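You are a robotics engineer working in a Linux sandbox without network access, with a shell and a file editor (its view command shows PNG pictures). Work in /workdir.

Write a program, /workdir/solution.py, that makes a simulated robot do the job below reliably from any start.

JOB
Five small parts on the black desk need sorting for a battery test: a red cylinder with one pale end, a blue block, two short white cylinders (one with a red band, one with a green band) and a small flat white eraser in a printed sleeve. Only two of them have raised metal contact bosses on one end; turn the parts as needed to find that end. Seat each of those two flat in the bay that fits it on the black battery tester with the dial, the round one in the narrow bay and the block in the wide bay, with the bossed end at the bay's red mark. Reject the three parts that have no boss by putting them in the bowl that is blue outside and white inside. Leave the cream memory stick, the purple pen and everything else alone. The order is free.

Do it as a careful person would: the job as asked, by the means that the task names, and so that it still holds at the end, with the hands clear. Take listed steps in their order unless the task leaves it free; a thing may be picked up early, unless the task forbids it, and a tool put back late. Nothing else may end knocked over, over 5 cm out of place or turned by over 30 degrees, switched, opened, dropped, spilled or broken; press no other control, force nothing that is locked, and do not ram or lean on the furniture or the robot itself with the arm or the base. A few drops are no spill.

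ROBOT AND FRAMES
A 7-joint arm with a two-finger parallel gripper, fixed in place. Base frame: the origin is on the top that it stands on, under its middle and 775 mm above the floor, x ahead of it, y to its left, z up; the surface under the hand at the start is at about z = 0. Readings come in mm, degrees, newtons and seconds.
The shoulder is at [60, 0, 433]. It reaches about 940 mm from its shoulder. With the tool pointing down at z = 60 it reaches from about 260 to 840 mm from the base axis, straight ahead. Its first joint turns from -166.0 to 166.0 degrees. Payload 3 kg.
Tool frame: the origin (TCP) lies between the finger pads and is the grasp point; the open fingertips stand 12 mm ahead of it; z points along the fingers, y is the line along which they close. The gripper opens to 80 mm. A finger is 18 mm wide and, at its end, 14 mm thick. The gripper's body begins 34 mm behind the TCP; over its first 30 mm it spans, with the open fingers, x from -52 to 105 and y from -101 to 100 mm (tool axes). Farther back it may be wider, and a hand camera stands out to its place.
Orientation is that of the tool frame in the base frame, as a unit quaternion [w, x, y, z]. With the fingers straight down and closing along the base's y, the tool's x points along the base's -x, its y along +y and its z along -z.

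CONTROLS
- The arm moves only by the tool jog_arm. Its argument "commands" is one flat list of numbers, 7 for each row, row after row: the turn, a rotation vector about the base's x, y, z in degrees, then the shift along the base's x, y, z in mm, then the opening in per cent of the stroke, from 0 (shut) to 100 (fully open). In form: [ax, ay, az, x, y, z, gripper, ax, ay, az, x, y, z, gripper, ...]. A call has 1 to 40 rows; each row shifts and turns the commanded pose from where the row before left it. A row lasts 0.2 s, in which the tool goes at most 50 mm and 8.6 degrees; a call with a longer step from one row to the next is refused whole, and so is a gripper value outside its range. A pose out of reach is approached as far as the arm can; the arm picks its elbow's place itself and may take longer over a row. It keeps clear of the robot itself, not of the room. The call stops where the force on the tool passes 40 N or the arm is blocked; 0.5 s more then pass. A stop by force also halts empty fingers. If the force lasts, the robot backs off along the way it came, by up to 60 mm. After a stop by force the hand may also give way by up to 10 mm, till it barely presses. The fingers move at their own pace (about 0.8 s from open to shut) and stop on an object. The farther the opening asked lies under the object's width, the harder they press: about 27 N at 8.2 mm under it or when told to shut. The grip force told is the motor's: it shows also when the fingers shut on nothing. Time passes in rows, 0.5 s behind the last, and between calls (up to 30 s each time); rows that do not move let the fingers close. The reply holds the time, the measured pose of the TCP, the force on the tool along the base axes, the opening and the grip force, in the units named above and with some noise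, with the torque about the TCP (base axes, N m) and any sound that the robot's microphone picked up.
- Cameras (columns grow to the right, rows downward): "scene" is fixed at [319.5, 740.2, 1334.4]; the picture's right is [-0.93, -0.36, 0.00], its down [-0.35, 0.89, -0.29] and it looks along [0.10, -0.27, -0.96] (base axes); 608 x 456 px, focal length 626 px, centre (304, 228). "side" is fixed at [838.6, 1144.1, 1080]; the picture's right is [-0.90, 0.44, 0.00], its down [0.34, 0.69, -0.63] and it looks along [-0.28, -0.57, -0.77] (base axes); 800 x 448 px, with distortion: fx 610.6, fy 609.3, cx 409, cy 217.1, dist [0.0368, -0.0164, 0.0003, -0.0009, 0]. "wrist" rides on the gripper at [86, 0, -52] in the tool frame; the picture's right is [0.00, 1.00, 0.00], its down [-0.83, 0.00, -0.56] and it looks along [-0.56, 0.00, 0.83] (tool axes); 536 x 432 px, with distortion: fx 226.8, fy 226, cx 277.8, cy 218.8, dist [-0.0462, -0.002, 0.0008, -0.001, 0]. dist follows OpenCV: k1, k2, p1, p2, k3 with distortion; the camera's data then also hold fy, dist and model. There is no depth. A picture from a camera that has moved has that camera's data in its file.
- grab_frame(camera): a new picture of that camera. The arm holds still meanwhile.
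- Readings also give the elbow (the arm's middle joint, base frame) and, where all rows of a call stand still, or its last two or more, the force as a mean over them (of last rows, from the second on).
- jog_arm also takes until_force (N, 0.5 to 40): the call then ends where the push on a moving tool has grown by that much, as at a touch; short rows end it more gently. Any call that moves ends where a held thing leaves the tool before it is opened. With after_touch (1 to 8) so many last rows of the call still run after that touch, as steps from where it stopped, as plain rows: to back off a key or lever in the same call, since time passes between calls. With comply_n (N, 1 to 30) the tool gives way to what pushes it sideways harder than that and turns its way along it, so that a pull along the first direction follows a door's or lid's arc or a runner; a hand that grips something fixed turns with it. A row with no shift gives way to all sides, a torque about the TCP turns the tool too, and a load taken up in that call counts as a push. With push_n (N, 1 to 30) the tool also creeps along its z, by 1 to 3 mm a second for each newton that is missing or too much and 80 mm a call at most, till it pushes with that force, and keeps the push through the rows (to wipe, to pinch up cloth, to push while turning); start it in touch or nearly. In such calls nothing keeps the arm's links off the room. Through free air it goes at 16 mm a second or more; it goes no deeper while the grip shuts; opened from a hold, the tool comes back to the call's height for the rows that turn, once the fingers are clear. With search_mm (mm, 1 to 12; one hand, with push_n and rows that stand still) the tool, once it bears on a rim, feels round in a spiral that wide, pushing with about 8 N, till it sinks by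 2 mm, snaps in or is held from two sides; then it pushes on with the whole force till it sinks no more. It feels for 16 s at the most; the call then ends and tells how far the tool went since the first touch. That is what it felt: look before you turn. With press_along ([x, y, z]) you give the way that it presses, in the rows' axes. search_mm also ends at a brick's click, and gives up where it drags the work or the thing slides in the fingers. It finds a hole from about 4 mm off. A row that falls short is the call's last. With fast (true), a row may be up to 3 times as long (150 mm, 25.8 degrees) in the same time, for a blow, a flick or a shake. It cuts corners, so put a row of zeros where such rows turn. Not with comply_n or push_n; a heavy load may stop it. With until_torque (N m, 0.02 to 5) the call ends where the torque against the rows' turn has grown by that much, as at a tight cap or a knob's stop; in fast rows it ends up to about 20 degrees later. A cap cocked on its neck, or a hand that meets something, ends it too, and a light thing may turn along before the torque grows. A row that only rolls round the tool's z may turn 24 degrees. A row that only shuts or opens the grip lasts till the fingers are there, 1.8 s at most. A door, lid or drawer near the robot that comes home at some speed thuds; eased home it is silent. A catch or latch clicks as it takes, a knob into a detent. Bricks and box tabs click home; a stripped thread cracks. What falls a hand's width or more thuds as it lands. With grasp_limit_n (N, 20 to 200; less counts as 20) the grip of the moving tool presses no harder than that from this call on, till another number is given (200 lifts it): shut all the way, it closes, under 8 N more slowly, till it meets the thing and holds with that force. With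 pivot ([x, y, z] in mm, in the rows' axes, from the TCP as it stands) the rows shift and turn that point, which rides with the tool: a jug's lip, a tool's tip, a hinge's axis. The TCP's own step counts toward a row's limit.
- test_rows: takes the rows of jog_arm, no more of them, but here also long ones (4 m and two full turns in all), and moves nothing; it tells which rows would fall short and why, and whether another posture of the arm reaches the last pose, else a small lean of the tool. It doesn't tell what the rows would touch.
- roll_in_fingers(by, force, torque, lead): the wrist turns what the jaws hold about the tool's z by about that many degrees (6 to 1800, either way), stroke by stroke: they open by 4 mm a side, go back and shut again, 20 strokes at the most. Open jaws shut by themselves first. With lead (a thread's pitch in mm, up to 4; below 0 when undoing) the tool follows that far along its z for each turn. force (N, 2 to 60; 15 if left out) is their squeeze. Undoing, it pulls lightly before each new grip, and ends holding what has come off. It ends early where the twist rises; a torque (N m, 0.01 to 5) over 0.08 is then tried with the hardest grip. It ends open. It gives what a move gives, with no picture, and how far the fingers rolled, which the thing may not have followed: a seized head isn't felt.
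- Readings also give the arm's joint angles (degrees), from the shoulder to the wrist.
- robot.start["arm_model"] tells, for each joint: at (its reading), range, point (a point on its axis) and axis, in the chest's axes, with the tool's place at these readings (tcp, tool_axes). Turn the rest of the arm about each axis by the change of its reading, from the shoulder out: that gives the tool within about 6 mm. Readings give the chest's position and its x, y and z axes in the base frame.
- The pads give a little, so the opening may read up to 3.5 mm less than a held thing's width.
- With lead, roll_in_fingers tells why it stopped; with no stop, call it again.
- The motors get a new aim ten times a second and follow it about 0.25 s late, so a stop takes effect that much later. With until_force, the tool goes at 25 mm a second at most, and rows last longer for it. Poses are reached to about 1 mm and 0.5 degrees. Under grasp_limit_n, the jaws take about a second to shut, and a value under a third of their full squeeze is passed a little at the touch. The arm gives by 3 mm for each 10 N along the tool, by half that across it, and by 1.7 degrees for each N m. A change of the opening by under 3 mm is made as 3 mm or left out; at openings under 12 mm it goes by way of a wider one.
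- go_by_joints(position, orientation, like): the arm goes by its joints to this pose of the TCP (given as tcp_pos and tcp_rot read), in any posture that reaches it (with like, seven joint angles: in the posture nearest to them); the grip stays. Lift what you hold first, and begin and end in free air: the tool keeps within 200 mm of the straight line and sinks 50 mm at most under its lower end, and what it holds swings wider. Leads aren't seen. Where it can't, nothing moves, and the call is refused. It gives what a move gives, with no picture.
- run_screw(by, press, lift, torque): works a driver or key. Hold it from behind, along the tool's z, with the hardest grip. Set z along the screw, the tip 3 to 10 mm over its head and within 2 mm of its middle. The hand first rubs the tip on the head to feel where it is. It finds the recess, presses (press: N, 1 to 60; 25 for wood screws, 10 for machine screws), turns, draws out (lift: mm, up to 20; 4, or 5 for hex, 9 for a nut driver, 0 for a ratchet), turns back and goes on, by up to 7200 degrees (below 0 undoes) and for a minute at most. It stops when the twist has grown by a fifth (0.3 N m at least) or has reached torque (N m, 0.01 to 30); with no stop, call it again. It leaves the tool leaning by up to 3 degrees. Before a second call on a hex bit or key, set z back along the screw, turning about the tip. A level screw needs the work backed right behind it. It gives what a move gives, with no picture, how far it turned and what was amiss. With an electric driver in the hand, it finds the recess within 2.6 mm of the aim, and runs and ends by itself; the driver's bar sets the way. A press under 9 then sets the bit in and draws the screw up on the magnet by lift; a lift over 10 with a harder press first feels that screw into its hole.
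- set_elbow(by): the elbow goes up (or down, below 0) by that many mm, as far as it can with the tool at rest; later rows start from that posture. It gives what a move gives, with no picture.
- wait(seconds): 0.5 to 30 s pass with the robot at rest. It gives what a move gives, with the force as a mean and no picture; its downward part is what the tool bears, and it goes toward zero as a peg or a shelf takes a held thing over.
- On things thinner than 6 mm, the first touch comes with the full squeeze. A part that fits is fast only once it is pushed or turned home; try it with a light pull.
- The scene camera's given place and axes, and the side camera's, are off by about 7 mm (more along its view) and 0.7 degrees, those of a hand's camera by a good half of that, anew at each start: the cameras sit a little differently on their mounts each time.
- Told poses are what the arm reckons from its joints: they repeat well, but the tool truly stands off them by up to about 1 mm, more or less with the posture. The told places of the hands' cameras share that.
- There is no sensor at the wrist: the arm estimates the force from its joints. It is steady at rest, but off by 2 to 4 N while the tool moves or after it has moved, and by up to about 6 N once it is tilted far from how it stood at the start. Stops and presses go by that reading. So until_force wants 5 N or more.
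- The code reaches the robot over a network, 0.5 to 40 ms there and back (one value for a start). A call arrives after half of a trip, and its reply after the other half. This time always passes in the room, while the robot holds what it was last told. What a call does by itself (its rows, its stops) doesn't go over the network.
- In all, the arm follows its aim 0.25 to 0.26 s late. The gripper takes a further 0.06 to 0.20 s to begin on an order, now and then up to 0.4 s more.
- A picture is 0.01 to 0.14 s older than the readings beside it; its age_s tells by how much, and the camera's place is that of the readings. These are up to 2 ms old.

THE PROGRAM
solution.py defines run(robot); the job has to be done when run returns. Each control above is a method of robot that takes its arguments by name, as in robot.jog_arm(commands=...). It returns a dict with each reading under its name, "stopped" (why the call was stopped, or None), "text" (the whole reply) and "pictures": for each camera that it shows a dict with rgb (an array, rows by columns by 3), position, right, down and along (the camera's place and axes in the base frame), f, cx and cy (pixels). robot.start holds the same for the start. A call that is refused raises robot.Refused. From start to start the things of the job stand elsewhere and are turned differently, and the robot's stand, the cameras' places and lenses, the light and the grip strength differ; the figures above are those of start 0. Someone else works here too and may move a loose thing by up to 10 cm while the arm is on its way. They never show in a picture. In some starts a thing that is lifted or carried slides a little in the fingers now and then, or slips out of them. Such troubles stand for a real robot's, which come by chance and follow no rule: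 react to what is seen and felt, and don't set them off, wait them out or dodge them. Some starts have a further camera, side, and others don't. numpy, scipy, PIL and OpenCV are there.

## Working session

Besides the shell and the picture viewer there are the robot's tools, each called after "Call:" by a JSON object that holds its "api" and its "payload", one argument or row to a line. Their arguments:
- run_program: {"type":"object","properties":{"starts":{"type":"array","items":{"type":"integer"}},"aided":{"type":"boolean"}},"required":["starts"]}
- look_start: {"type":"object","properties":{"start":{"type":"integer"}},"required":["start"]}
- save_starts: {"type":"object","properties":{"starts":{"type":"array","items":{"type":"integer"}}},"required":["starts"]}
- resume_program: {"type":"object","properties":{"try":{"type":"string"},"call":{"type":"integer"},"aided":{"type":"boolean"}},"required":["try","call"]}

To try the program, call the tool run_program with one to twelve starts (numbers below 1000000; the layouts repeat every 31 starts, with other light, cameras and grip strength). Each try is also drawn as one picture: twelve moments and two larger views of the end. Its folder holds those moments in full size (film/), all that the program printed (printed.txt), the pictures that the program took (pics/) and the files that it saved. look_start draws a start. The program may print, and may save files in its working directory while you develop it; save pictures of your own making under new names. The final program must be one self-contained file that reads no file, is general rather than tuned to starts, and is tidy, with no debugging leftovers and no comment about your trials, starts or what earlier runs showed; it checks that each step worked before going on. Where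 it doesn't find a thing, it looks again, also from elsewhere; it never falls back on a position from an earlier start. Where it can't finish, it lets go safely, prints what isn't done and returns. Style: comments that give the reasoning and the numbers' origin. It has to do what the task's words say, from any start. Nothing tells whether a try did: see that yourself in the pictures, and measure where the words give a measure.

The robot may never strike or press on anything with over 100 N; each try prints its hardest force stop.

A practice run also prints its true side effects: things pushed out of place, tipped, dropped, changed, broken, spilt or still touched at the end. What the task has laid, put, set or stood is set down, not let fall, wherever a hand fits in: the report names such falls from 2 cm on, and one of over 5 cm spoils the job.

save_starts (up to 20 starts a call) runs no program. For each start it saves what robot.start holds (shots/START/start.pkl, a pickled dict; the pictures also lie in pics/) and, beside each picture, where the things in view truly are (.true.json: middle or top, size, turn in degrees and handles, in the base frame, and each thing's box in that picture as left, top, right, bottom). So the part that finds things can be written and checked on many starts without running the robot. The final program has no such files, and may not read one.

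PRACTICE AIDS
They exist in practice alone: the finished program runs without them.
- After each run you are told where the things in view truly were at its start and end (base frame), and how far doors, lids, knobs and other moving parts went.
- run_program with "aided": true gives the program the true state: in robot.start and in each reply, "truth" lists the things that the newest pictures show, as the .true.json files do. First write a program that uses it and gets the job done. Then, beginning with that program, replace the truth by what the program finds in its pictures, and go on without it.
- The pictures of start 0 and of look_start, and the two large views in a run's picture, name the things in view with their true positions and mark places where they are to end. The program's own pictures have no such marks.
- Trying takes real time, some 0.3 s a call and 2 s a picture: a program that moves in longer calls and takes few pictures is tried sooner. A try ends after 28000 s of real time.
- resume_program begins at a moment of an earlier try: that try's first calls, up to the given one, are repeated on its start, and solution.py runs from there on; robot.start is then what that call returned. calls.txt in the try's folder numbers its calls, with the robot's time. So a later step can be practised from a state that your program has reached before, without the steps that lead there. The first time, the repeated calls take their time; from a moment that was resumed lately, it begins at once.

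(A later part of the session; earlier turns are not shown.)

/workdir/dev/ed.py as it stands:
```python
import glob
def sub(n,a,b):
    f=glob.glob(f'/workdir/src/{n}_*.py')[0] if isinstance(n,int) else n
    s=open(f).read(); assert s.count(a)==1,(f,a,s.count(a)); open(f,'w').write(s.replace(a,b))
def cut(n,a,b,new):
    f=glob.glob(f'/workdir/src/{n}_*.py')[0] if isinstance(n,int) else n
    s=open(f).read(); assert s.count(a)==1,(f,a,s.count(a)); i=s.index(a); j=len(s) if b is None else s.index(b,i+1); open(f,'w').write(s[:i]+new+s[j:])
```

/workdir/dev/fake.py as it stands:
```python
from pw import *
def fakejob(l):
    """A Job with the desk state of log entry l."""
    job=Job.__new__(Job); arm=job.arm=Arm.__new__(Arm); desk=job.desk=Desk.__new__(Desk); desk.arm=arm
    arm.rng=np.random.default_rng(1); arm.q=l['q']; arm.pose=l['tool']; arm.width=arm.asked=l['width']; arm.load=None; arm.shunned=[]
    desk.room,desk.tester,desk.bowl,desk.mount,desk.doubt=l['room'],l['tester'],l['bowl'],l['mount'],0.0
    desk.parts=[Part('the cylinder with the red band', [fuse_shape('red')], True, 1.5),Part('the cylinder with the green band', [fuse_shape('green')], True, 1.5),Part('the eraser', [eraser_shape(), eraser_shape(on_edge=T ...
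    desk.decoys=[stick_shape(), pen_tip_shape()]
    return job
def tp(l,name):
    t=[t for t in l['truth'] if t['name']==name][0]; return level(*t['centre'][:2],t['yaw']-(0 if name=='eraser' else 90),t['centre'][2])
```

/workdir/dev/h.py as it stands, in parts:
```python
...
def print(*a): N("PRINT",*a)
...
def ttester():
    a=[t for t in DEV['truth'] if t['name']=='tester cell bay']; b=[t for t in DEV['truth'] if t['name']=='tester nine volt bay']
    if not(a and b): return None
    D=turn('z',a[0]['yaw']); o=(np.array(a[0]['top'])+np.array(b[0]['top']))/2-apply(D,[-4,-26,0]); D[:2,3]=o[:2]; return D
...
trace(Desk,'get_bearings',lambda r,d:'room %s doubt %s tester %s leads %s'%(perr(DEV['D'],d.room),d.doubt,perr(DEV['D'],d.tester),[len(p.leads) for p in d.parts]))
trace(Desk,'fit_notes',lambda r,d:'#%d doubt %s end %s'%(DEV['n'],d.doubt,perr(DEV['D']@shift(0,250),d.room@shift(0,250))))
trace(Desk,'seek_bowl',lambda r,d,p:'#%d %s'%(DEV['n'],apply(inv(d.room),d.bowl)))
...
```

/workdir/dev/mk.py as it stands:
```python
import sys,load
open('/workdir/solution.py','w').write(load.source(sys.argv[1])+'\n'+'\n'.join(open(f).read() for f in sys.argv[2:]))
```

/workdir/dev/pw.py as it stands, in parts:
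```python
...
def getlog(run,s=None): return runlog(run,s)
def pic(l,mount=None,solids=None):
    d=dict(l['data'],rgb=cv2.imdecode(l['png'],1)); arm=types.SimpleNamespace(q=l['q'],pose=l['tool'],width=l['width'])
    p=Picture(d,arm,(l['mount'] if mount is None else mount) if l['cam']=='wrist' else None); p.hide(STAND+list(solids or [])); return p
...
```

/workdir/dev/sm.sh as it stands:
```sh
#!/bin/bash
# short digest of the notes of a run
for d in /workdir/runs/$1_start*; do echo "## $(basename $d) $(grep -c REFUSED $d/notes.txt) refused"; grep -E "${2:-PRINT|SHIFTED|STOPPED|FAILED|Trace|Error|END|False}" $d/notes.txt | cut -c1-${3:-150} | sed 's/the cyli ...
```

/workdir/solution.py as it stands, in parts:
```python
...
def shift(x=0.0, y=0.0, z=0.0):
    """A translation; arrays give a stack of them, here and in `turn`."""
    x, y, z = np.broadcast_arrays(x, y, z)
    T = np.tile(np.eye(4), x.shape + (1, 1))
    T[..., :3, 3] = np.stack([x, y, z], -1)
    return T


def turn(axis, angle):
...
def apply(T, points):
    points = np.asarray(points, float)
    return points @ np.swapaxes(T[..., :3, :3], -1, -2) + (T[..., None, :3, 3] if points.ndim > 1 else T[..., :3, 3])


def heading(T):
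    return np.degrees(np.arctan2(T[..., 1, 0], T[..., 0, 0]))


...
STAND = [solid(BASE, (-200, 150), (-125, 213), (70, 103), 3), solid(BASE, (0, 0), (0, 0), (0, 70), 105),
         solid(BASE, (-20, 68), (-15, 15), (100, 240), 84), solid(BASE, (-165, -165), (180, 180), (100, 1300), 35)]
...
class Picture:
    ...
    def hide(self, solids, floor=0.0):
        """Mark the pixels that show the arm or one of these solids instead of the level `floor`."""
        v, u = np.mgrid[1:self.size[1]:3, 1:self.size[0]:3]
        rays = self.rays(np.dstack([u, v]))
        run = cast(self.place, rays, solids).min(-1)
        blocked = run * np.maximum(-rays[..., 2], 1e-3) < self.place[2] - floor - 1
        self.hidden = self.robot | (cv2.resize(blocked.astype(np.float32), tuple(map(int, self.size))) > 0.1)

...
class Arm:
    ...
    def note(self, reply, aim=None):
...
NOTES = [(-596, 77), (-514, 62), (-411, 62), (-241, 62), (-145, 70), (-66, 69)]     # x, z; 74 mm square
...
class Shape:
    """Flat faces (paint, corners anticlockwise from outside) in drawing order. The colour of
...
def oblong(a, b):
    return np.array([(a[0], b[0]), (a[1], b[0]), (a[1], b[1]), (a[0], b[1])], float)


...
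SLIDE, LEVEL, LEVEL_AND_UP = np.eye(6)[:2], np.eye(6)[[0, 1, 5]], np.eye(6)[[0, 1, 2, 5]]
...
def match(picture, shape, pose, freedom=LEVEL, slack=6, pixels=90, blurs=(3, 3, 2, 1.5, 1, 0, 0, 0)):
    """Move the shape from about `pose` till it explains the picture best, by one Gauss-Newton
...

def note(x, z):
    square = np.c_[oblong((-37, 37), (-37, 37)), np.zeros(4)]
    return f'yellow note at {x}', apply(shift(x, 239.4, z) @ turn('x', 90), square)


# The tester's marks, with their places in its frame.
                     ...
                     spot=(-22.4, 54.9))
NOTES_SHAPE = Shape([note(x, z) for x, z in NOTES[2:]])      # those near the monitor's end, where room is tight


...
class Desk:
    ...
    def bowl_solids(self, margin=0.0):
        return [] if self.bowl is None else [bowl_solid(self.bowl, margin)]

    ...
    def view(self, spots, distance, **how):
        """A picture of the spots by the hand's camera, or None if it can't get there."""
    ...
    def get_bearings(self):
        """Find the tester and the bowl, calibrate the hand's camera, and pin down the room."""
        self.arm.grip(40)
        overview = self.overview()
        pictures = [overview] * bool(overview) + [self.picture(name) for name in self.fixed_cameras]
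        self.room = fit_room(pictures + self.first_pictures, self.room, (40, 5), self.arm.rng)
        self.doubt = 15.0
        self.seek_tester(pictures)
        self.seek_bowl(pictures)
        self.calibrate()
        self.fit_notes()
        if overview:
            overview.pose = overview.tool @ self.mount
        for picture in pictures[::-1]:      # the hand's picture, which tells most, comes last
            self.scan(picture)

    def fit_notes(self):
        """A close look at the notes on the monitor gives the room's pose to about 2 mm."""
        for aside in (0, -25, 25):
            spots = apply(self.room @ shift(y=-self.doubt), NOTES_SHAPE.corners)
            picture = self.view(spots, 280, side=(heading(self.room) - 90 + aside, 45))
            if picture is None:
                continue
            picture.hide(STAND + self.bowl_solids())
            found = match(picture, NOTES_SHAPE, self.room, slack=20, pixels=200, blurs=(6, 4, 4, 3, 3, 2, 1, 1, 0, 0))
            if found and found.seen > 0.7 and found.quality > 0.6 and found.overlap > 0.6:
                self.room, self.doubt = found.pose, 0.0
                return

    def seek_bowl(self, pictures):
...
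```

```bash
cd /workdir/dev; cp -r ../src src_bak3; cat only.py d1.py; cat > e7.py <<'E'
from ed import *
sub(60,'''        """A close look at the notes on the monitor gives the room's pose to about 2 mm."""
        for aside in (0, -25, 25):
            spots = apply(self.room @ shift(y=-self.doubt), NOTES_SHAPE.corners)
            picture = self.view(spots, 280, side=(heading(self.room) - 90 + aside, 45))
            if picture is None:
                continue
            picture.hide(STAND + self.bowl_solids())
            found = match(picture, NOTES_SHAPE, self.room, slack=20, pixels=200, blurs=(6, 4, 4, 3, 3, 2, 1, 1, 0, 0))
            if found and found.seen > 0.7 and found.quality > 0.6 and found.overlap > 0.6:
                self.room, self.doubt = found.pose, 0.0
                return
''','''        """Trim the room's pose to a look at the last so many notes on the monitor."""
        notes = Shape([note(x, z) for x, z in NOTES[-count:]])
        for aside in (0, -25, 25):
            spots = apply(self.room @ shift(y=-self.doubt), notes.corners)
            picture = self.view(spots, distance, side=(heading(self.room) - 90 + aside, 45))
            if picture is None:
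                continue
            picture.hide(STAND + self.bowl_solids())
            found = match(picture, notes, self.room, freedom, 20, 250, (6, 4, 4, 3, 3, 2, 1, 1, 0, 0, 0, 0, 0))
            if found and found.seen > 0.7 and found.quality > 0.6 and found.overlap > 0.6:
                self.room, self.doubt = found.pose, 0.0
                return
''')
sub(60,"def fit_notes(self):","def fit_notes(self, count, distance, freedom):")
sub(60,"        self.fit_notes()\n","""        # Four notes give the room's heading; a closer look gives the place of the monitor's end,
        # where room is tightest, to about 2 mm.
        self.fit_notes(4, 280, LEVEL)
        self.fit_notes(2, 160, SLIDE)
""")
sub(57,"NOTES_SHAPE = Shape([note(x, z) for x, z in NOTES[2:]])      # those near the monitor's end, where room is tight\n","")
E
python3 e7.py; sed -i "s/trace(Desk,'fit_notes',lambda r,d:/trace(Desk,'fit_notes',lambda r,d,*a:/" h.py; echo 'Job.sort=lambda s:None
Desk.scan=lambda s,p:[]' > nosort.py; python3 mk.py 99 h.py nosort.py; grep -n "NOTES_SHAPE" ../solution.py
```

```text
# ---- DEV: the eraser alone
_js=Job.sort
def js(s):
    for p in s.desk.parts: p.done=p.name!='the eraser'
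    _js(s)
    d=s.desk; d.view(apply(d.room,GRID*[40,40,0]+[33,287,0]),300)
Job.sort=js
DROP={'the eraser':lambda p,j:p[1]<256 and p[2]>520,
 'the red cylinder':lambda p,j:p[0]>-70,
 'the blue block':lambda p,j:p[0]>-100}
```

Call:
{"api": "run_program", "payload": {
  "starts": [291,384,369,338,130,200],
  "aided": true
}}

```text
start 291: the program ran to its end; ended at 29 s after 20 calls; force stops 0; side effects: none; picture: runs/048_start291/film.png
truly, at the start (base frame, mm): aa cell middle [314.0, 353.0, 7.0], turned 25.0 degrees; tester cell bay top [222.0, 231.0, 37.0], turned -135.0 degrees; nine volt battery middle [354.0, 252.0, 9.0], turned 65.0 degrees; tester nine volt bay top [171.0, 180.0, 37.0], turned -135.0 degrees; cartridge fuse middle [382.0, 325.0, 5.0], turned -135.0 degrees; cereal bowl middle [417.0, 446.0, 34.0], turned -135.0 degrees; cartridge fuse middle [230.0, 340.0, 5.0], turned -115.0 degrees; eraser middle [426.0, -6.0, 4.0], turned 4.0 degrees; piano a sharp one key middle [-16.0, 658.0, 18.0], slid to -0.0 (shut 0.0, open 9.0); battery tester middle [212.0, 184.0, 23.0], turned -135.0 degrees; piano a one key middle [-6.0, 690.0, 6.0], slid to -0.0 (shut 0.0, open 9.0); piano c sharp two key middle [-57.0, 651.0, 18.0], slid to -0.0 (shut 0.0, open 9.0); piano b one key middle [-33.0, 692.0, 6.0], slid to -0.0 (shut 0.0, open 9.0); piano d sharp two key middle [-84.0, 646.0, 18.0], slid to -0.0 (shut 0.0, open 9.0); piano c two key middle [-52.0, 687.0, 6.0], slid to -0.0 (shut 0.0, open 9.0); battery tester button middle [215.0, 113.0, 38.0], slid to -0.0 (shut 0.0, open 3.0)
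truly, at the end (base frame, mm): aa cell middle [314.0, 353.0, 7.0], turned 25.0 degrees; tester cell bay top [222.0, 231.0, 37.0], turned -135.0 degrees; nine volt battery middle [354.0, 252.0, 9.0], turned 65.0 degrees; tester nine volt bay top [171.0, 180.0, 37.0], turned -135.0 degrees; cartridge fuse middle [382.0, 325.0, 5.0], turned -135.0 degrees; cereal bowl middle [417.0, 446.0, 34.0], turned -135.0 degrees; cartridge fuse middle [230.0, 340.0, 5.0], turned -115.0 degrees; eraser middle [426.0, -6.0, 4.0], turned 4.0 degrees; headphones middle [624.0, 497.0, 44.0], turned 177.0 degrees; pen middle [441.0, 248.0, 5.0], turned -129.0 degrees; middle desk drawer middle [463.0, 409.0, -89.0], slid to 0.0 (shut 0.0, open 312.0); white charging cord middle [521.0, 247.0, 2.0]; sticky note middle [552.0, 185.0, 62.0], turned -135.0 degrees; sticky note middle [672.0, 306.0, 62.0], turned -135.0 degrees; battery tester middle [212.0, 184.0, 23.0], turned -135.0 degrees; sticky note middle [484.0, 118.0, 70.0], turned -135.0 degrees
truly, parts that move: piano a sharp one key slides from 0 (shut) to 9 (open) mm: -0 at the start, -0 to -0 on the way, -0 at the end; piano a one key slides from 0 (shut) to 9 (open) mm: -0 at the start, -0 to -0 on the way, -0 at the end; piano c sharp two key slides from 0 (shut) to 9 (open) mm: -0 at the start, -0 to -0 on the way, -0 at the end; piano b one key slides from 0 (shut) to 9 (open) mm: -0 at the start, -0 to -0 on the way, -0 at the end; piano d sharp two key slides from 0 (shut) to 9 (open) mm: -0 at the start, -0 to -0 on the way, -0 at the end; piano c two key slides from 0 (shut) to 9 (open) mm: -0 at the start, -0 to -0 on the way, -0 at the end; battery tester button slides from 0 (shut) to 3 (open) mm: -0 at the start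, -0 to -0 on the way, -0 at the end; middle desk drawer slides from 0 (shut) to 312 (open) mm: 0 at the start, 0 to 0 on the way, 0 at the end

start 384: the program ran to its end; ended at 31 s after 21 calls; force stops 0; side effects: none; picture: runs/048_start384/film.png
truly, at the start (base frame, mm): aa cell middle [314.0, 353.0, 7.0], turned 25.0 degrees; tester cell bay top [222.0, 231.0, 37.0], turned -135.0 degrees; nine volt battery middle [354.0, 252.0, 9.0], turned 65.0 degrees; tester nine volt bay top [171.0, 180.0, 37.0], turned -135.0 degrees; cartridge fuse middle [382.0, 325.0, 5.0], turned -135.0 degrees; cereal bowl middle [417.0, 446.0, 34.0], turned -135.0 degrees; cartridge fuse middle [230.0, 340.0, 5.0], turned -115.0 degrees; eraser middle [426.0, -6.0, 4.0], turned 4.0 degrees; computer power button middle [390.0, 6.0, 239.0], slid to -0.0 (shut 0.0, open 3.0); sticky note middle [484.0, 118.0, 70.0], turned -135.0 degrees; sticky note middle [552.0, 185.0, 62.0], turned -135.0 degrees; sticky note middle [428.0, 62.0, 69.0], turned -135.0 degrees; pen middle [441.0, 248.0, 5.0], turned -129.0 degrees; white charging cord middle [521.0, 247.0, 2.0]; battery tester needle middle [266.0, 174.0, 37.0], turned to -0.0 degrees (shut 0.0, open 76.0); sticky note middle [672.0, 306.0, 62.0], turned -135.0 degrees
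truly, at the end (base frame, mm): aa cell middle [314.0, 353.0, 7.0], turned 25.0 degrees; tester cell bay top [222.0, 231.0, 37.0], turned -135.0 degrees; nine volt battery middle [354.0, 252.0, 9.0], turned 65.0 degrees; tester nine volt bay top [171.0, 180.0, 37.0], turned -135.0 degrees; cartridge fuse middle [382.0, 325.0, 5.0], turned -135.0 degrees; cereal bowl middle [417.0, 446.0, 34.0], turned -135.0 degrees; cartridge fuse middle [230.0, 340.0, 5.0], turned -115.0 degrees; eraser middle [426.0, -6.0, 4.0], turned 4.0 degrees; headphones middle [624.0, 497.0, 44.0], turned 177.0 degrees; pen middle [441.0, 248.0, 5.0], turned -129.0 degrees; middle desk drawer middle [463.0, 409.0, -89.0], slid to 0.0 (shut 0.0, open 312.0); white charging cord middle [521.0, 247.0, 2.0]; sticky note middle [672.0, 306.0, 62.0], turned -135.0 degrees; sticky note middle [552.0, 185.0, 62.0], turned -135.0 degrees; sticky note middle [745.0, 378.0, 62.0], turned -135.0 degrees
truly, parts that move: computer power button slides from 0 (shut) to 3 (open) mm: -0 at the start, -0 to -0 on the way, -0 at the end; battery tester needle turns from 0 (shut) to 76 (open) degrees: -0 at the start, -0 to -0 on the way, -0 at the end; battery tester button slides from 0 (shut) to 3 (open) mm: -0 at the start, -0 to -0 on the way, -0 at the end; camera record button slides from 0 (shut) to 3 (open) mm: -0 at the start, -0 to -0 on the way, -0 at the end; middle desk drawer slides from 0 (shut) to 312 (open) mm: 0 at the start, 0 to 0 on the way, 0 at the end

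start 369: the program ran to its end; ended at 32 s after 21 calls; force stops 0; side effects: none; picture: runs/048_start369/film.png
truly, at the start (base frame, mm): aa cell middle [314.0, 353.0, 7.0], turned 25.0 degrees; tester cell bay top [222.0, 231.0, 37.0], turned -135.0 degrees; nine volt battery middle [354.0, 252.0, 9.0], turned 65.0 degrees; tester nine volt bay top [171.0, 180.0, 37.0], turned -135.0 degrees; cartridge fuse middle [382.0, 325.0, 5.0], turned -135.0 degrees; cereal bowl middle [417.0, 446.0, 34.0], turned -135.0 degrees; cartridge fuse middle [230.0, 340.0, 5.0], turned -115.0 degrees; eraser middle [425.0, -2.0, 4.0], turned -104.0 degrees; computer power button middle [390.0, 6.0, 239.0], slid to -0.0 (shut 0.0, open 3.0); sticky note middle [428.0, 62.0, 69.0], turned -135.0 degrees; sticky note middle [484.0, 118.0, 70.0], turned -135.0 degrees; sticky note middle [552.0, 185.0, 62.0], turned -135.0 degrees; battery tester button middle [215.0, 113.0, 38.0], slid to -0.0 (shut 0.0, open 3.0); pen middle [441.0, 248.0, 5.0], turned -129.0 degrees; battery tester middle [212.0, 184.0, 23.0], turned -135.0 degrees; camera record button middle [239.0, -31.0, 45.0], slid to -0.0 (shut 0.0, open 3.0)
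truly, at the end (base frame, mm): aa cell middle [314.0, 353.0, 7.0], turned 25.0 degrees; tester cell bay top [222.0, 231.0, 37.0], turned -135.0 degrees; nine volt battery middle [354.0, 252.0, 9.0], turned 65.0 degrees; tester nine volt bay top [171.0, 180.0, 37.0], turned -135.0 degrees; cartridge fuse middle [382.0, 325.0, 5.0], turned -135.0 degrees; cereal bowl middle [417.0, 446.0, 34.0], turned -135.0 degrees; cartridge fuse middle [230.0, 340.0, 5.0], turned -115.0 degrees; eraser middle [425.0, -2.0, 4.0], turned -104.0 degrees; pen middle [441.0, 248.0, 5.0], turned -129.0 degrees; battery tester middle [212.0, 184.0, 23.0], turned -135.0 degrees; white charging cord middle [521.0, 247.0, 2.0]; middle desk drawer middle [463.0, 409.0, -89.0], slid to 0.0 (shut 0.0, open 312.0); headphones middle [624.0, 497.0, 44.0], turned 177.0 degrees; sticky note middle [552.0, 185.0, 62.0], turned -135.0 degrees; sticky note middle [484.0, 118.0, 70.0], turned -135.0 degrees; battery tester button middle [215.0, 113.0, 38.0], slid to -0.0 (shut 0.0, open 3.0)
truly, parts that move: computer power button slides from 0 (shut) to 3 (open) mm: -0 at the start, -0 to -0 on the way, -0 at the end; battery tester button slides from 0 (shut) to 3 (open) mm: -0 at the start, -0 to -0 on the way, -0 at the end; camera record button slides from 0 (shut) to 3 (open) mm: -0 at the start, -0 to -0 on the way, -0 at the end; battery tester needle turns from 0 (shut) to 76 (open) degrees: -0 at the start, -0 to -0 on the way, -0 at the end; middle desk drawer slides from 0 (shut) to 312 (open) mm: 0 at the start, 0 to 0 on the way, 0 at the end

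start 338: the program ran to its end; ended at 34 s after 24 calls; force stops 0; side effects: none; picture: runs/048_start338/film.png
truly, at the start (base frame, mm): aa cell middle [314.0, 353.0, 7.0], turned 25.0 degrees; tester cell bay top [222.0, 231.0, 37.0], turned -135.0 degrees; nine volt battery middle [354.0, 252.0, 9.0], turned 65.0 degrees; tester nine volt bay top [171.0, 180.0, 37.0], turned -135.0 degrees; cartridge fuse middle [382.0, 325.0, 5.0], turned -135.0 degrees; cereal bowl middle [417.0, 446.0, 34.0], turned -135.0 degrees; cartridge fuse middle [230.0, 340.0, 5.0], turned -115.0 degrees; eraser middle [425.0, -2.0, 4.0], turned -104.0 degrees; computer power button middle [390.0, 6.0, 239.0], slid to -0.0 (shut 0.0, open 3.0); sticky note middle [428.0, 62.0, 69.0], turned -135.0 degrees; right speaker middle [284.0, -202.0, 193.0], turned -155.0 degrees; sticky note middle [484.0, 118.0, 70.0], turned -135.0 degrees; battery tester button middle [215.0, 113.0, 38.0], slid to -0.0 (shut 0.0, open 3.0); camera record button middle [239.0, -31.0, 45.0], slid to -0.0 (shut 0.0, open 3.0); pocket camera middle [244.0, -18.0, 21.0], turned -129.0 degrees; battery tester middle [212.0, 184.0, 23.0], turned -135.0 degrees
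truly, at the end (base frame, mm): aa cell middle [314.0, 353.0, 7.0], turned 25.0 degrees; tester cell bay top [222.0, 231.0, 37.0], turned -135.0 degrees; nine volt battery middle [354.0, 252.0, 9.0], turned 65.0 degrees; tester nine volt bay top [171.0, 180.0, 37.0], turned -135.0 degrees; cartridge fuse middle [382.0, 325.0, 5.0], turned -135.0 degrees; cereal bowl middle [417.0, 446.0, 34.0], turned -135.0 degrees; cartridge fuse middle [230.0, 340.0, 5.0], turned -115.0 degrees; eraser middle [425.0, -2.0, 4.0], turned -104.0 degrees; pen middle [441.0, 248.0, 5.0], turned -129.0 degrees; battery tester middle [212.0, 184.0, 23.0], turned -135.0 degrees; white charging cord middle [521.0, 247.0, 2.0]; headphones middle [624.0, 497.0, 44.0], turned 177.0 degrees; middle desk drawer middle [463.0, 409.0, -89.0], slid to 0.0 (shut 0.0, open 312.0); sticky note middle [552.0, 185.0, 62.0], turned -135.0 degrees; sticky note middle [484.0, 118.0, 70.0], turned -135.0 degrees; battery tester button middle [215.0, 113.0, 38.0], slid to -0.0 (shut 0.0, open 3.0)
truly, parts that move: computer power button slides from 0 (shut) to 3 (open) mm: -0 at the start, -0 to -0 on the way, -0 at the end; battery tester button slides from 0 (shut) to 3 (open) mm: -0 at the start, -0 to -0 on the way, -0 at the end; camera record button slides from 0 (shut) to 3 (open) mm: -0 at the start, -0 to -0 on the way, -0 at the end; battery tester needle turns from 0 (shut) to 76 (open) degrees: -0 at the start, -0 to -0 on the way, -0 at the end; right desk drawer slides from 0 (shut) to 312 (open) mm: 0 at the start, 0 to 0 on the way, 0 at the end; middle desk drawer slides from 0 (shut) to 312 (open) mm: 0 at the start, 0 to 0 on the way, 0 at the end

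start 130: the program ran to its end; ended at 36 s after 24 calls; force stops 0; side effects: none; picture: runs/048_start130/film.png
truly, at the start (base frame, mm): aa cell middle [314.0, 353.0, 7.0], turned 25.0 degrees; tester cell bay top [222.0, 231.0, 37.0], turned -135.0 degrees; nine volt battery middle [354.0, 252.0, 9.0], turned 65.0 degrees; tester nine volt bay top [171.0, 180.0, 37.0], turned -135.0 degrees; cartridge fuse middle [382.0, 325.0, 5.0], turned -135.0 degrees; cereal bowl middle [417.0, 446.0, 34.0], turned -135.0 degrees; cartridge fuse middle [230.0, 340.0, 5.0], turned -115.0 degrees; eraser middle [581.0, 74.0, 4.0], turned -30.0 degrees; white charging cord middle [521.0, 247.0, 2.0]
truly, at the end (base frame, mm): aa cell middle [314.0, 353.0, 7.0], turned 25.0 degrees; tester cell bay top [222.0, 231.0, 37.0], turned -135.0 degrees; nine volt battery middle [354.0, 252.0, 9.0], turned 65.0 degrees; tester nine volt bay top [171.0, 180.0, 37.0], turned -135.0 degrees; cartridge fuse middle [382.0, 325.0, 5.0], turned -135.0 degrees; cereal bowl middle [417.0, 446.0, 34.0], turned -135.0 degrees; cartridge fuse middle [230.0, 340.0, 5.0], turned -115.0 degrees; eraser middle [581.0, 74.0, 4.0], turned -30.0 degrees; pen middle [441.0, 248.0, 5.0], turned -129.0 degrees; white charging cord middle [521.0, 247.0, 2.0]; battery tester middle [212.0, 184.0, 23.0], turned -135.0 degrees; headphones middle [624.0, 497.0, 44.0], turned 177.0 degrees; middle desk drawer middle [463.0, 409.0, -89.0], slid to 0.0 (shut 0.0, open 312.0); sticky note middle [552.0, 185.0, 62.0], turned -135.0 degrees; sticky note middle [484.0, 118.0, 70.0], turned -135.0 degrees; sticky note middle [672.0, 306.0, 62.0], turned -135.0 degrees
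truly, parts that move: middle desk drawer slides from 0 (shut) to 312 (open) mm: 0 at the start, 0 to 0 on the way, 0 at the end; interface mute button slides from 0 (shut) to 3 (open) mm: -0 at the start, -0 to -0 on the way, -0 at the end; interface line input button slides from 0 (shut) to 3 (open) mm: -0 at the start, -0 to -0 on the way, -0 at the end; battery tester button slides from 0 (shut) to 3 (open) mm: -0 at the start, -0 to -0 on the way, -0 at the end; battery tester needle turns from 0 (shut) to 76 (open) degrees: -0 at the start, -0 to -0 on the way, -0 at the end; camera record button slides from 0 (shut) to 3 (open) mm: -0 at the start, -0 to -0 on the way, -0 at the end

start 200: the program ran to its end; ended at 29 s after 20 calls; force stops 0; side effects: none; picture: runs/048_start200/film.png
truly, at the start (base frame, mm): aa cell middle [472.0, 27.0, 7.0], turned -20.0 degrees; tester cell bay top [320.0, 6.0, 37.0], turned 180.0 degrees; nine volt battery middle [428.0, -73.0, 9.0], turned 20.0 degrees; tester nine volt bay top [248.0, 6.0, 37.0], turned 180.0 degrees; cartridge fuse middle [500.0, -41.0, 5.0], turned 180.0 degrees; cereal bowl middle [610.0, 20.0, 34.0], turned 180.0 degrees; cartridge fuse middle [404.0, 78.0, 5.0], turned -160.0 degrees; eraser middle [250.0, -160.0, 4.0], turned -157.0 degrees; battery tester middle [280.0, -20.0, 23.0], turned 180.0 degrees; battery tester button middle [232.0, -72.0, 38.0], slid to -0.0 (shut 0.0, open 3.0); computer power button middle [280.0, -271.0, 239.0], slid to -0.0 (shut 0.0, open 3.0)
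truly, at the end (base frame, mm): aa cell middle [472.0, 27.0, 7.0], turned -20.0 degrees; tester cell bay top [320.0, 6.0, 37.0], turned 180.0 degrees; nine volt battery middle [428.0, -73.0, 9.0], turned 20.0 degrees; tester nine volt bay top [248.0, 6.0, 37.0], turned 180.0 degrees; cartridge fuse middle [500.0, -41.0, 5.0], turned 180.0 degrees; cereal bowl middle [610.0, 20.0, 34.0], turned 180.0 degrees; cartridge fuse middle [404.0, 78.0, 5.0], turned -160.0 degrees; eraser middle [250.0, -160.0, 4.0], turned -157.0 degrees; pen middle [487.0, -137.0, 5.0], turned -174.0 degrees; headphones middle [793.0, -91.0, 44.0], turned 132.0 degrees; middle desk drawer middle [616.0, -39.0, -89.0], slid to 0.0 (shut 0.0, open 312.0); white charging cord middle [543.0, -194.0, 2.0]; sticky note middle [521.0, -260.0, 62.0], turned 180.0 degrees; battery tester middle [280.0, -20.0, 23.0], turned 180.0 degrees; sticky note middle [691.0, -260.0, 62.0], turned 180.0 degrees; sticky note middle [425.0, -260.0, 70.0], turned 180.0 degrees
truly, parts that move: battery tester button slides from 0 (shut) to 3 (open) mm: -0 at the start, -0 to -0 on the way, -0 at the end; computer power button slides from 0 (shut) to 3 (open) mm: -0 at the start, -0 to -0 on the way, -0 at the end; camera record button slides from 0 (shut) to 3 (open) mm: -0 at the start, -0 to -0 on the way, -0 at the end; battery tester needle turns from 0 (shut) to 76 (open) degrees: -0 at the start, -0 to -0 on the way, -0 at the end; right desk drawer slides from 0 (shut) to 312 (open) mm: 0 at the start, 0 to 0 on the way, 0 at the end; middle desk drawer slides from 0 (shut) to 312 (open) mm: 0 at the start, 0 to 0 on the way, 0 at the end
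```

```bash
cd /workdir/dev; ./sm.sh 048 "fit_notes|fit_marks|FAILED|Error"; cat > t29.py <<'E'
from fake import *
for s in (291,384,369,338,130,200):
    G=getlog('048',s); D=ttester(G['start']['truth'])
    for l in G['log']:
        if 'fit_notes' in l['stack']:
            p=pic(l); print(s,apply(inv(D),p.place).round(),(inv(D)@p.pose)[:3,2].round(2),(inv(D)@p.tool)[:3,0].round(2))
E
python3 t29.py
```

```text
## 048_start130 0 refused
[17|24s] fit_marks #7 21/21 [0.1 0.1] -0.1deg
[19|27s] fit_notes #8 doubt 0.0 end [ 0.2 -1. ] -0.1deg
[21|29s] fit_notes #9 doubt 0.0 end [-0.3 -0.2] -0.1deg
## 048_start200 0 refused
[13|17s] fit_marks #7 24/24 [-0.1  0.1] 0.1deg
[15|20s] fit_notes #8 doubt 0.0 end [-0.8 -1.1] -0.1deg
[17|22s] fit_notes #9 doubt 0.0 end [-0.6 -1. ] -0.1deg
## 048_start291 0 refused
[13|18s] fit_marks #7 17/17 [-0.3  0.1] 0.0deg
[15|21s] fit_notes #8 doubt 0.0 end [-1.9 -0.9] -0.1deg
[17|23s] fit_notes #9 doubt 0.0 end [-0.5 -0.8] -0.1deg
## 048_start338 0 refused
[17|23s] fit_marks #7 24/24 [0.7 0.6] 0.2deg
[19|26s] fit_notes #8 doubt 0.0 end [-0.2 -1. ] 0.1deg
[21|27s] fit_notes #9 doubt 0.0 end [-0.4 -0.6] 0.1deg
## 048_start369 0 refused
[14|19s] fit_marks #7 22/22 [-0.4  0.6] -0.2deg
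[16|23s] fit_notes #8 doubt 0.0 end [-1.1 -2.3] -0.4deg
[18|25s] fit_notes #9 doubt 0.0 end [-0.9 -1.2] -0.4deg
## 048_start384 0 refused
[14|19s] fit_marks #7 24/24 [0.3 0.2] 0.1deg
[16|22s] fit_notes #8 doubt 0.0 end [-0.3 -1. ] 0.0deg
[18|24s] fit_notes #9 doubt 0.0 end [-0.4 -2.4] 0.0deg
291 [-228.  103.  347.] [ 0.05 -0.02 -1.  ] [-0.29  0.8   0.52]
291 [-113.  161.  217.] [ 0.11  0.01 -0.99] [-0.01  0.82  0.57]
384 [-172.   82.  332.] [-0.04  0.05 -1.  ] [-0.13  0.78  0.61]
384 [-119.  146.  238.] [ 0.07  0.   -1.  ] [-0.13  0.82  0.56]
369 [-232.   63.  363.] [ 0.03  0.06 -1.  ] [-0.35  0.72  0.6 ]
369 [-105.  155.  224.] [ 0.09 -0.03 -1.  ] [0.09 0.83 0.55]
338 [-168.   77.  311.] [-0.08  0.11 -0.99] [-0.25  0.71  0.66]
338 [-92. 155. 220.] [ 0.1   0.02 -1.  ] [-0.12  0.82  0.57]
130 [-207.   91.  331.] [-0.02 -0.   -1.  ] [-0.2   0.8   0.56]
130 [-97. 157. 225.] [ 0.04 -0.04 -1.  ] [0.13 0.84 0.53]
200 [-177.   85.  318.] [-0.04  0.04 -1.  ] [-0.11  0.79  0.6 ]
200 [-79. 133. 246.] [ 0.1   0.03 -0.99] [0.03 0.81 0.59]
```

```bash
cd /workdir/dev; cat > e8.py <<'E'
from ed import *
sub(57,'''def note(x, z):
    square = np.c_[oblong((-37, 37), (-37, 37)), np.zeros(4)]
    return f'yellow note at {x}', apply(shift(x, 239.4, z) @ turn('x', 90), square)
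''','''def note(x, z):
    """From above it seems 1 mm nearer than it is, as its lower edge glares against the black desk."""
    square = np.c_[oblong((-37, 37), (-37, 37)), np.zeros(4)]
    return f'yellow note at {x}', apply(shift(x, 238.4, z) @ turn('x', 90), square)
''')
E
python3 e8.py; python3 mk.py 99; cd ..; python3 -m pyflakes solution.py 2>/dev/null; awk 'length>120' solution.py | head; python3 -c "import solution"; head -40 solution.py; diff dev/clean_040.py solution.py | head -120
```

```text
"""Sort five small parts: the two with bosses into the battery tester, the rest into the bowl.

The bosses are on the pale end of the red cylinder (a cell) and on one end of the blue block (a
battery). The two banded cylinders (fuses) and the eraser have none.

1. The furniture is placed from the pictures, so that the whole arm can be planned round it.
2. The tester's marks, seen from four sides, give its pose and calibrate the hand's camera.
3. A part is found by drawing its shape as the camera would see it. The shapes include the
   bosses, so the best match also tells the bossed end. Just before the grasp it is seen again.
4. Bowl and tester are looked at again before a part is let go, as somebody may have moved them,
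   and afterwards a picture has to show the part in the bowl, or flat in its bay.

A step that fails raises Trouble: what is held is set down, and the part is looked for anew.
"""

from collections import namedtuple
from copy import copy
from itertools import chain as one_after_another

import cv2
import numpy as np
from numpy.linalg import inv, norm
from scipy.optimize import least_squares
from scipy.spatial.transform import Rotation


# ======================================================================================
# Geometry. Lengths are mm, angles degrees; a pose is a 4 x 4 matrix in the base frame.
# ======================================================================================

def sin(angle):
    return np.sin(np.radians(angle))


def cos(angle):
    return np.cos(np.radians(angle))


def shift(x=0.0, y=0.0, z=0.0):
    """A translation; arrays give a stack of them, here and in `turn`."""
592a593,602
> def sweep_merit(part, ways):
>     """A cost for each mm that the part, swept along these ways, would push a thick neighbour."""
>     points = np.reshape([point for point in part.clutter if CORD < point[2] < 10], (-1, 3))
>     if not len(points):
>         return 0.0
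>     passed = points - np.linspace(0.1, 1, 10)[:, None, None, None] * ways[:, None]
>     inside = (np.abs(apply(inv(part.pose), passed)[..., :2]) < part.size[:2] / 2).all(-1)
>     return -1.5 * norm(ways, axis=1) * inside.any(2).mean(0)
> 
> 
620c630,631
<         return approach(part, grasp), opening, clutter_merit(part, grasp, opening) - cost
---
>         merit = clutter_merit(part, grasp, opening) + sweep_merit(part, rake[:, None] * grasp[:, :3, 1]) - cost
>         return approach(part, grasp), opening, merit
897a909,916
>     def shut(self, width):
>         """Shut on a part of that width. At full speed the fingers would flick it, or a neighbour,
>         away; so they first creep up to it in the smallest steps they make, 3 mm down to 12."""
>         openings = np.arange(max(width, 12.5), self.width - 3, 3.2)[::-1]
>         rows = [float(v) for opening in (*openings, 0) for v in (0, 0, 0, 0, 0, 0, opening / 0.8)]
>         self.asked = 0.0
>         self.note(self.robot.jog_arm(commands=rows), self.aim)
> 
1367a1387
>     """From above it seems 1 mm nearer than it is, as its lower edge glares against the black desk."""
1369c1389
<     return f'yellow note at {x}', apply(shift(x, 239.4, z) @ turn('x', 90), square)
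---
>     return f'yellow note at {x}', apply(shift(x, 238.4, z) @ turn('x', 90), square)
1380d1399
< NOTES_SHAPE = Shape([note(x, z) for x, z in NOTES[2:]])      # those near the monitor's end, where room is tight
1597c1616,1619
<         self.fit_notes()
---
>         # Four notes give the room's heading; a closer look gives the place of the monitor's end,
>         # where room is tightest, to about 2 mm.
>         self.fit_notes(4, 280, LEVEL)
>         self.fit_notes(2, 160, SLIDE)
1603,1604c1625,1627
<     def fit_notes(self):
<         """A close look at the notes on the monitor gives the room's pose to about 2 mm."""
---
>     def fit_notes(self, count, distance, freedom):
>         """Trim the room's pose to a look at the last so many notes on the monitor."""
>         notes = Shape([note(x, z) for x, z in NOTES[-count:]])
1606,1607c1629,1630
<             spots = apply(self.room @ shift(y=-self.doubt), NOTES_SHAPE.corners)
<             picture = self.view(spots, 280, side=(heading(self.room) - 90 + aside, 45))
---
>             spots = apply(self.room @ shift(y=-self.doubt), notes.corners)
>             picture = self.view(spots, distance, side=(heading(self.room) - 90 + aside, 45))
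1611c1634
<             found = match(picture, NOTES_SHAPE, self.room, slack=20, pixels=200, blurs=(6, 4, 4, 3, 3, 2, 1, 1, 0, 0))
---
>             found = match(picture, notes, self.room, freedom, 20, 250, (6, 4, 4, 3, 3, 2, 1, 1, 0, 0, 0, 0, 0))
1892c1915
<         arm.grip(0)
---
>         arm.shut(narrowest)
```

```bash
cd /workdir/dev; cat > e9.py <<'E'
from ed import *
sub(57,'''    """From above it seems 1 mm nearer than it is, as its lower edge glares against the black desk."""
''','''    """A note hangs at y = 239.4, but seen from above it measures 1 mm nearer, so it is drawn there."""
''')
E
python3 e9.py; python3 mk.py 99; cp ../solution.py clean_049.py
```

```text
(no output)
```

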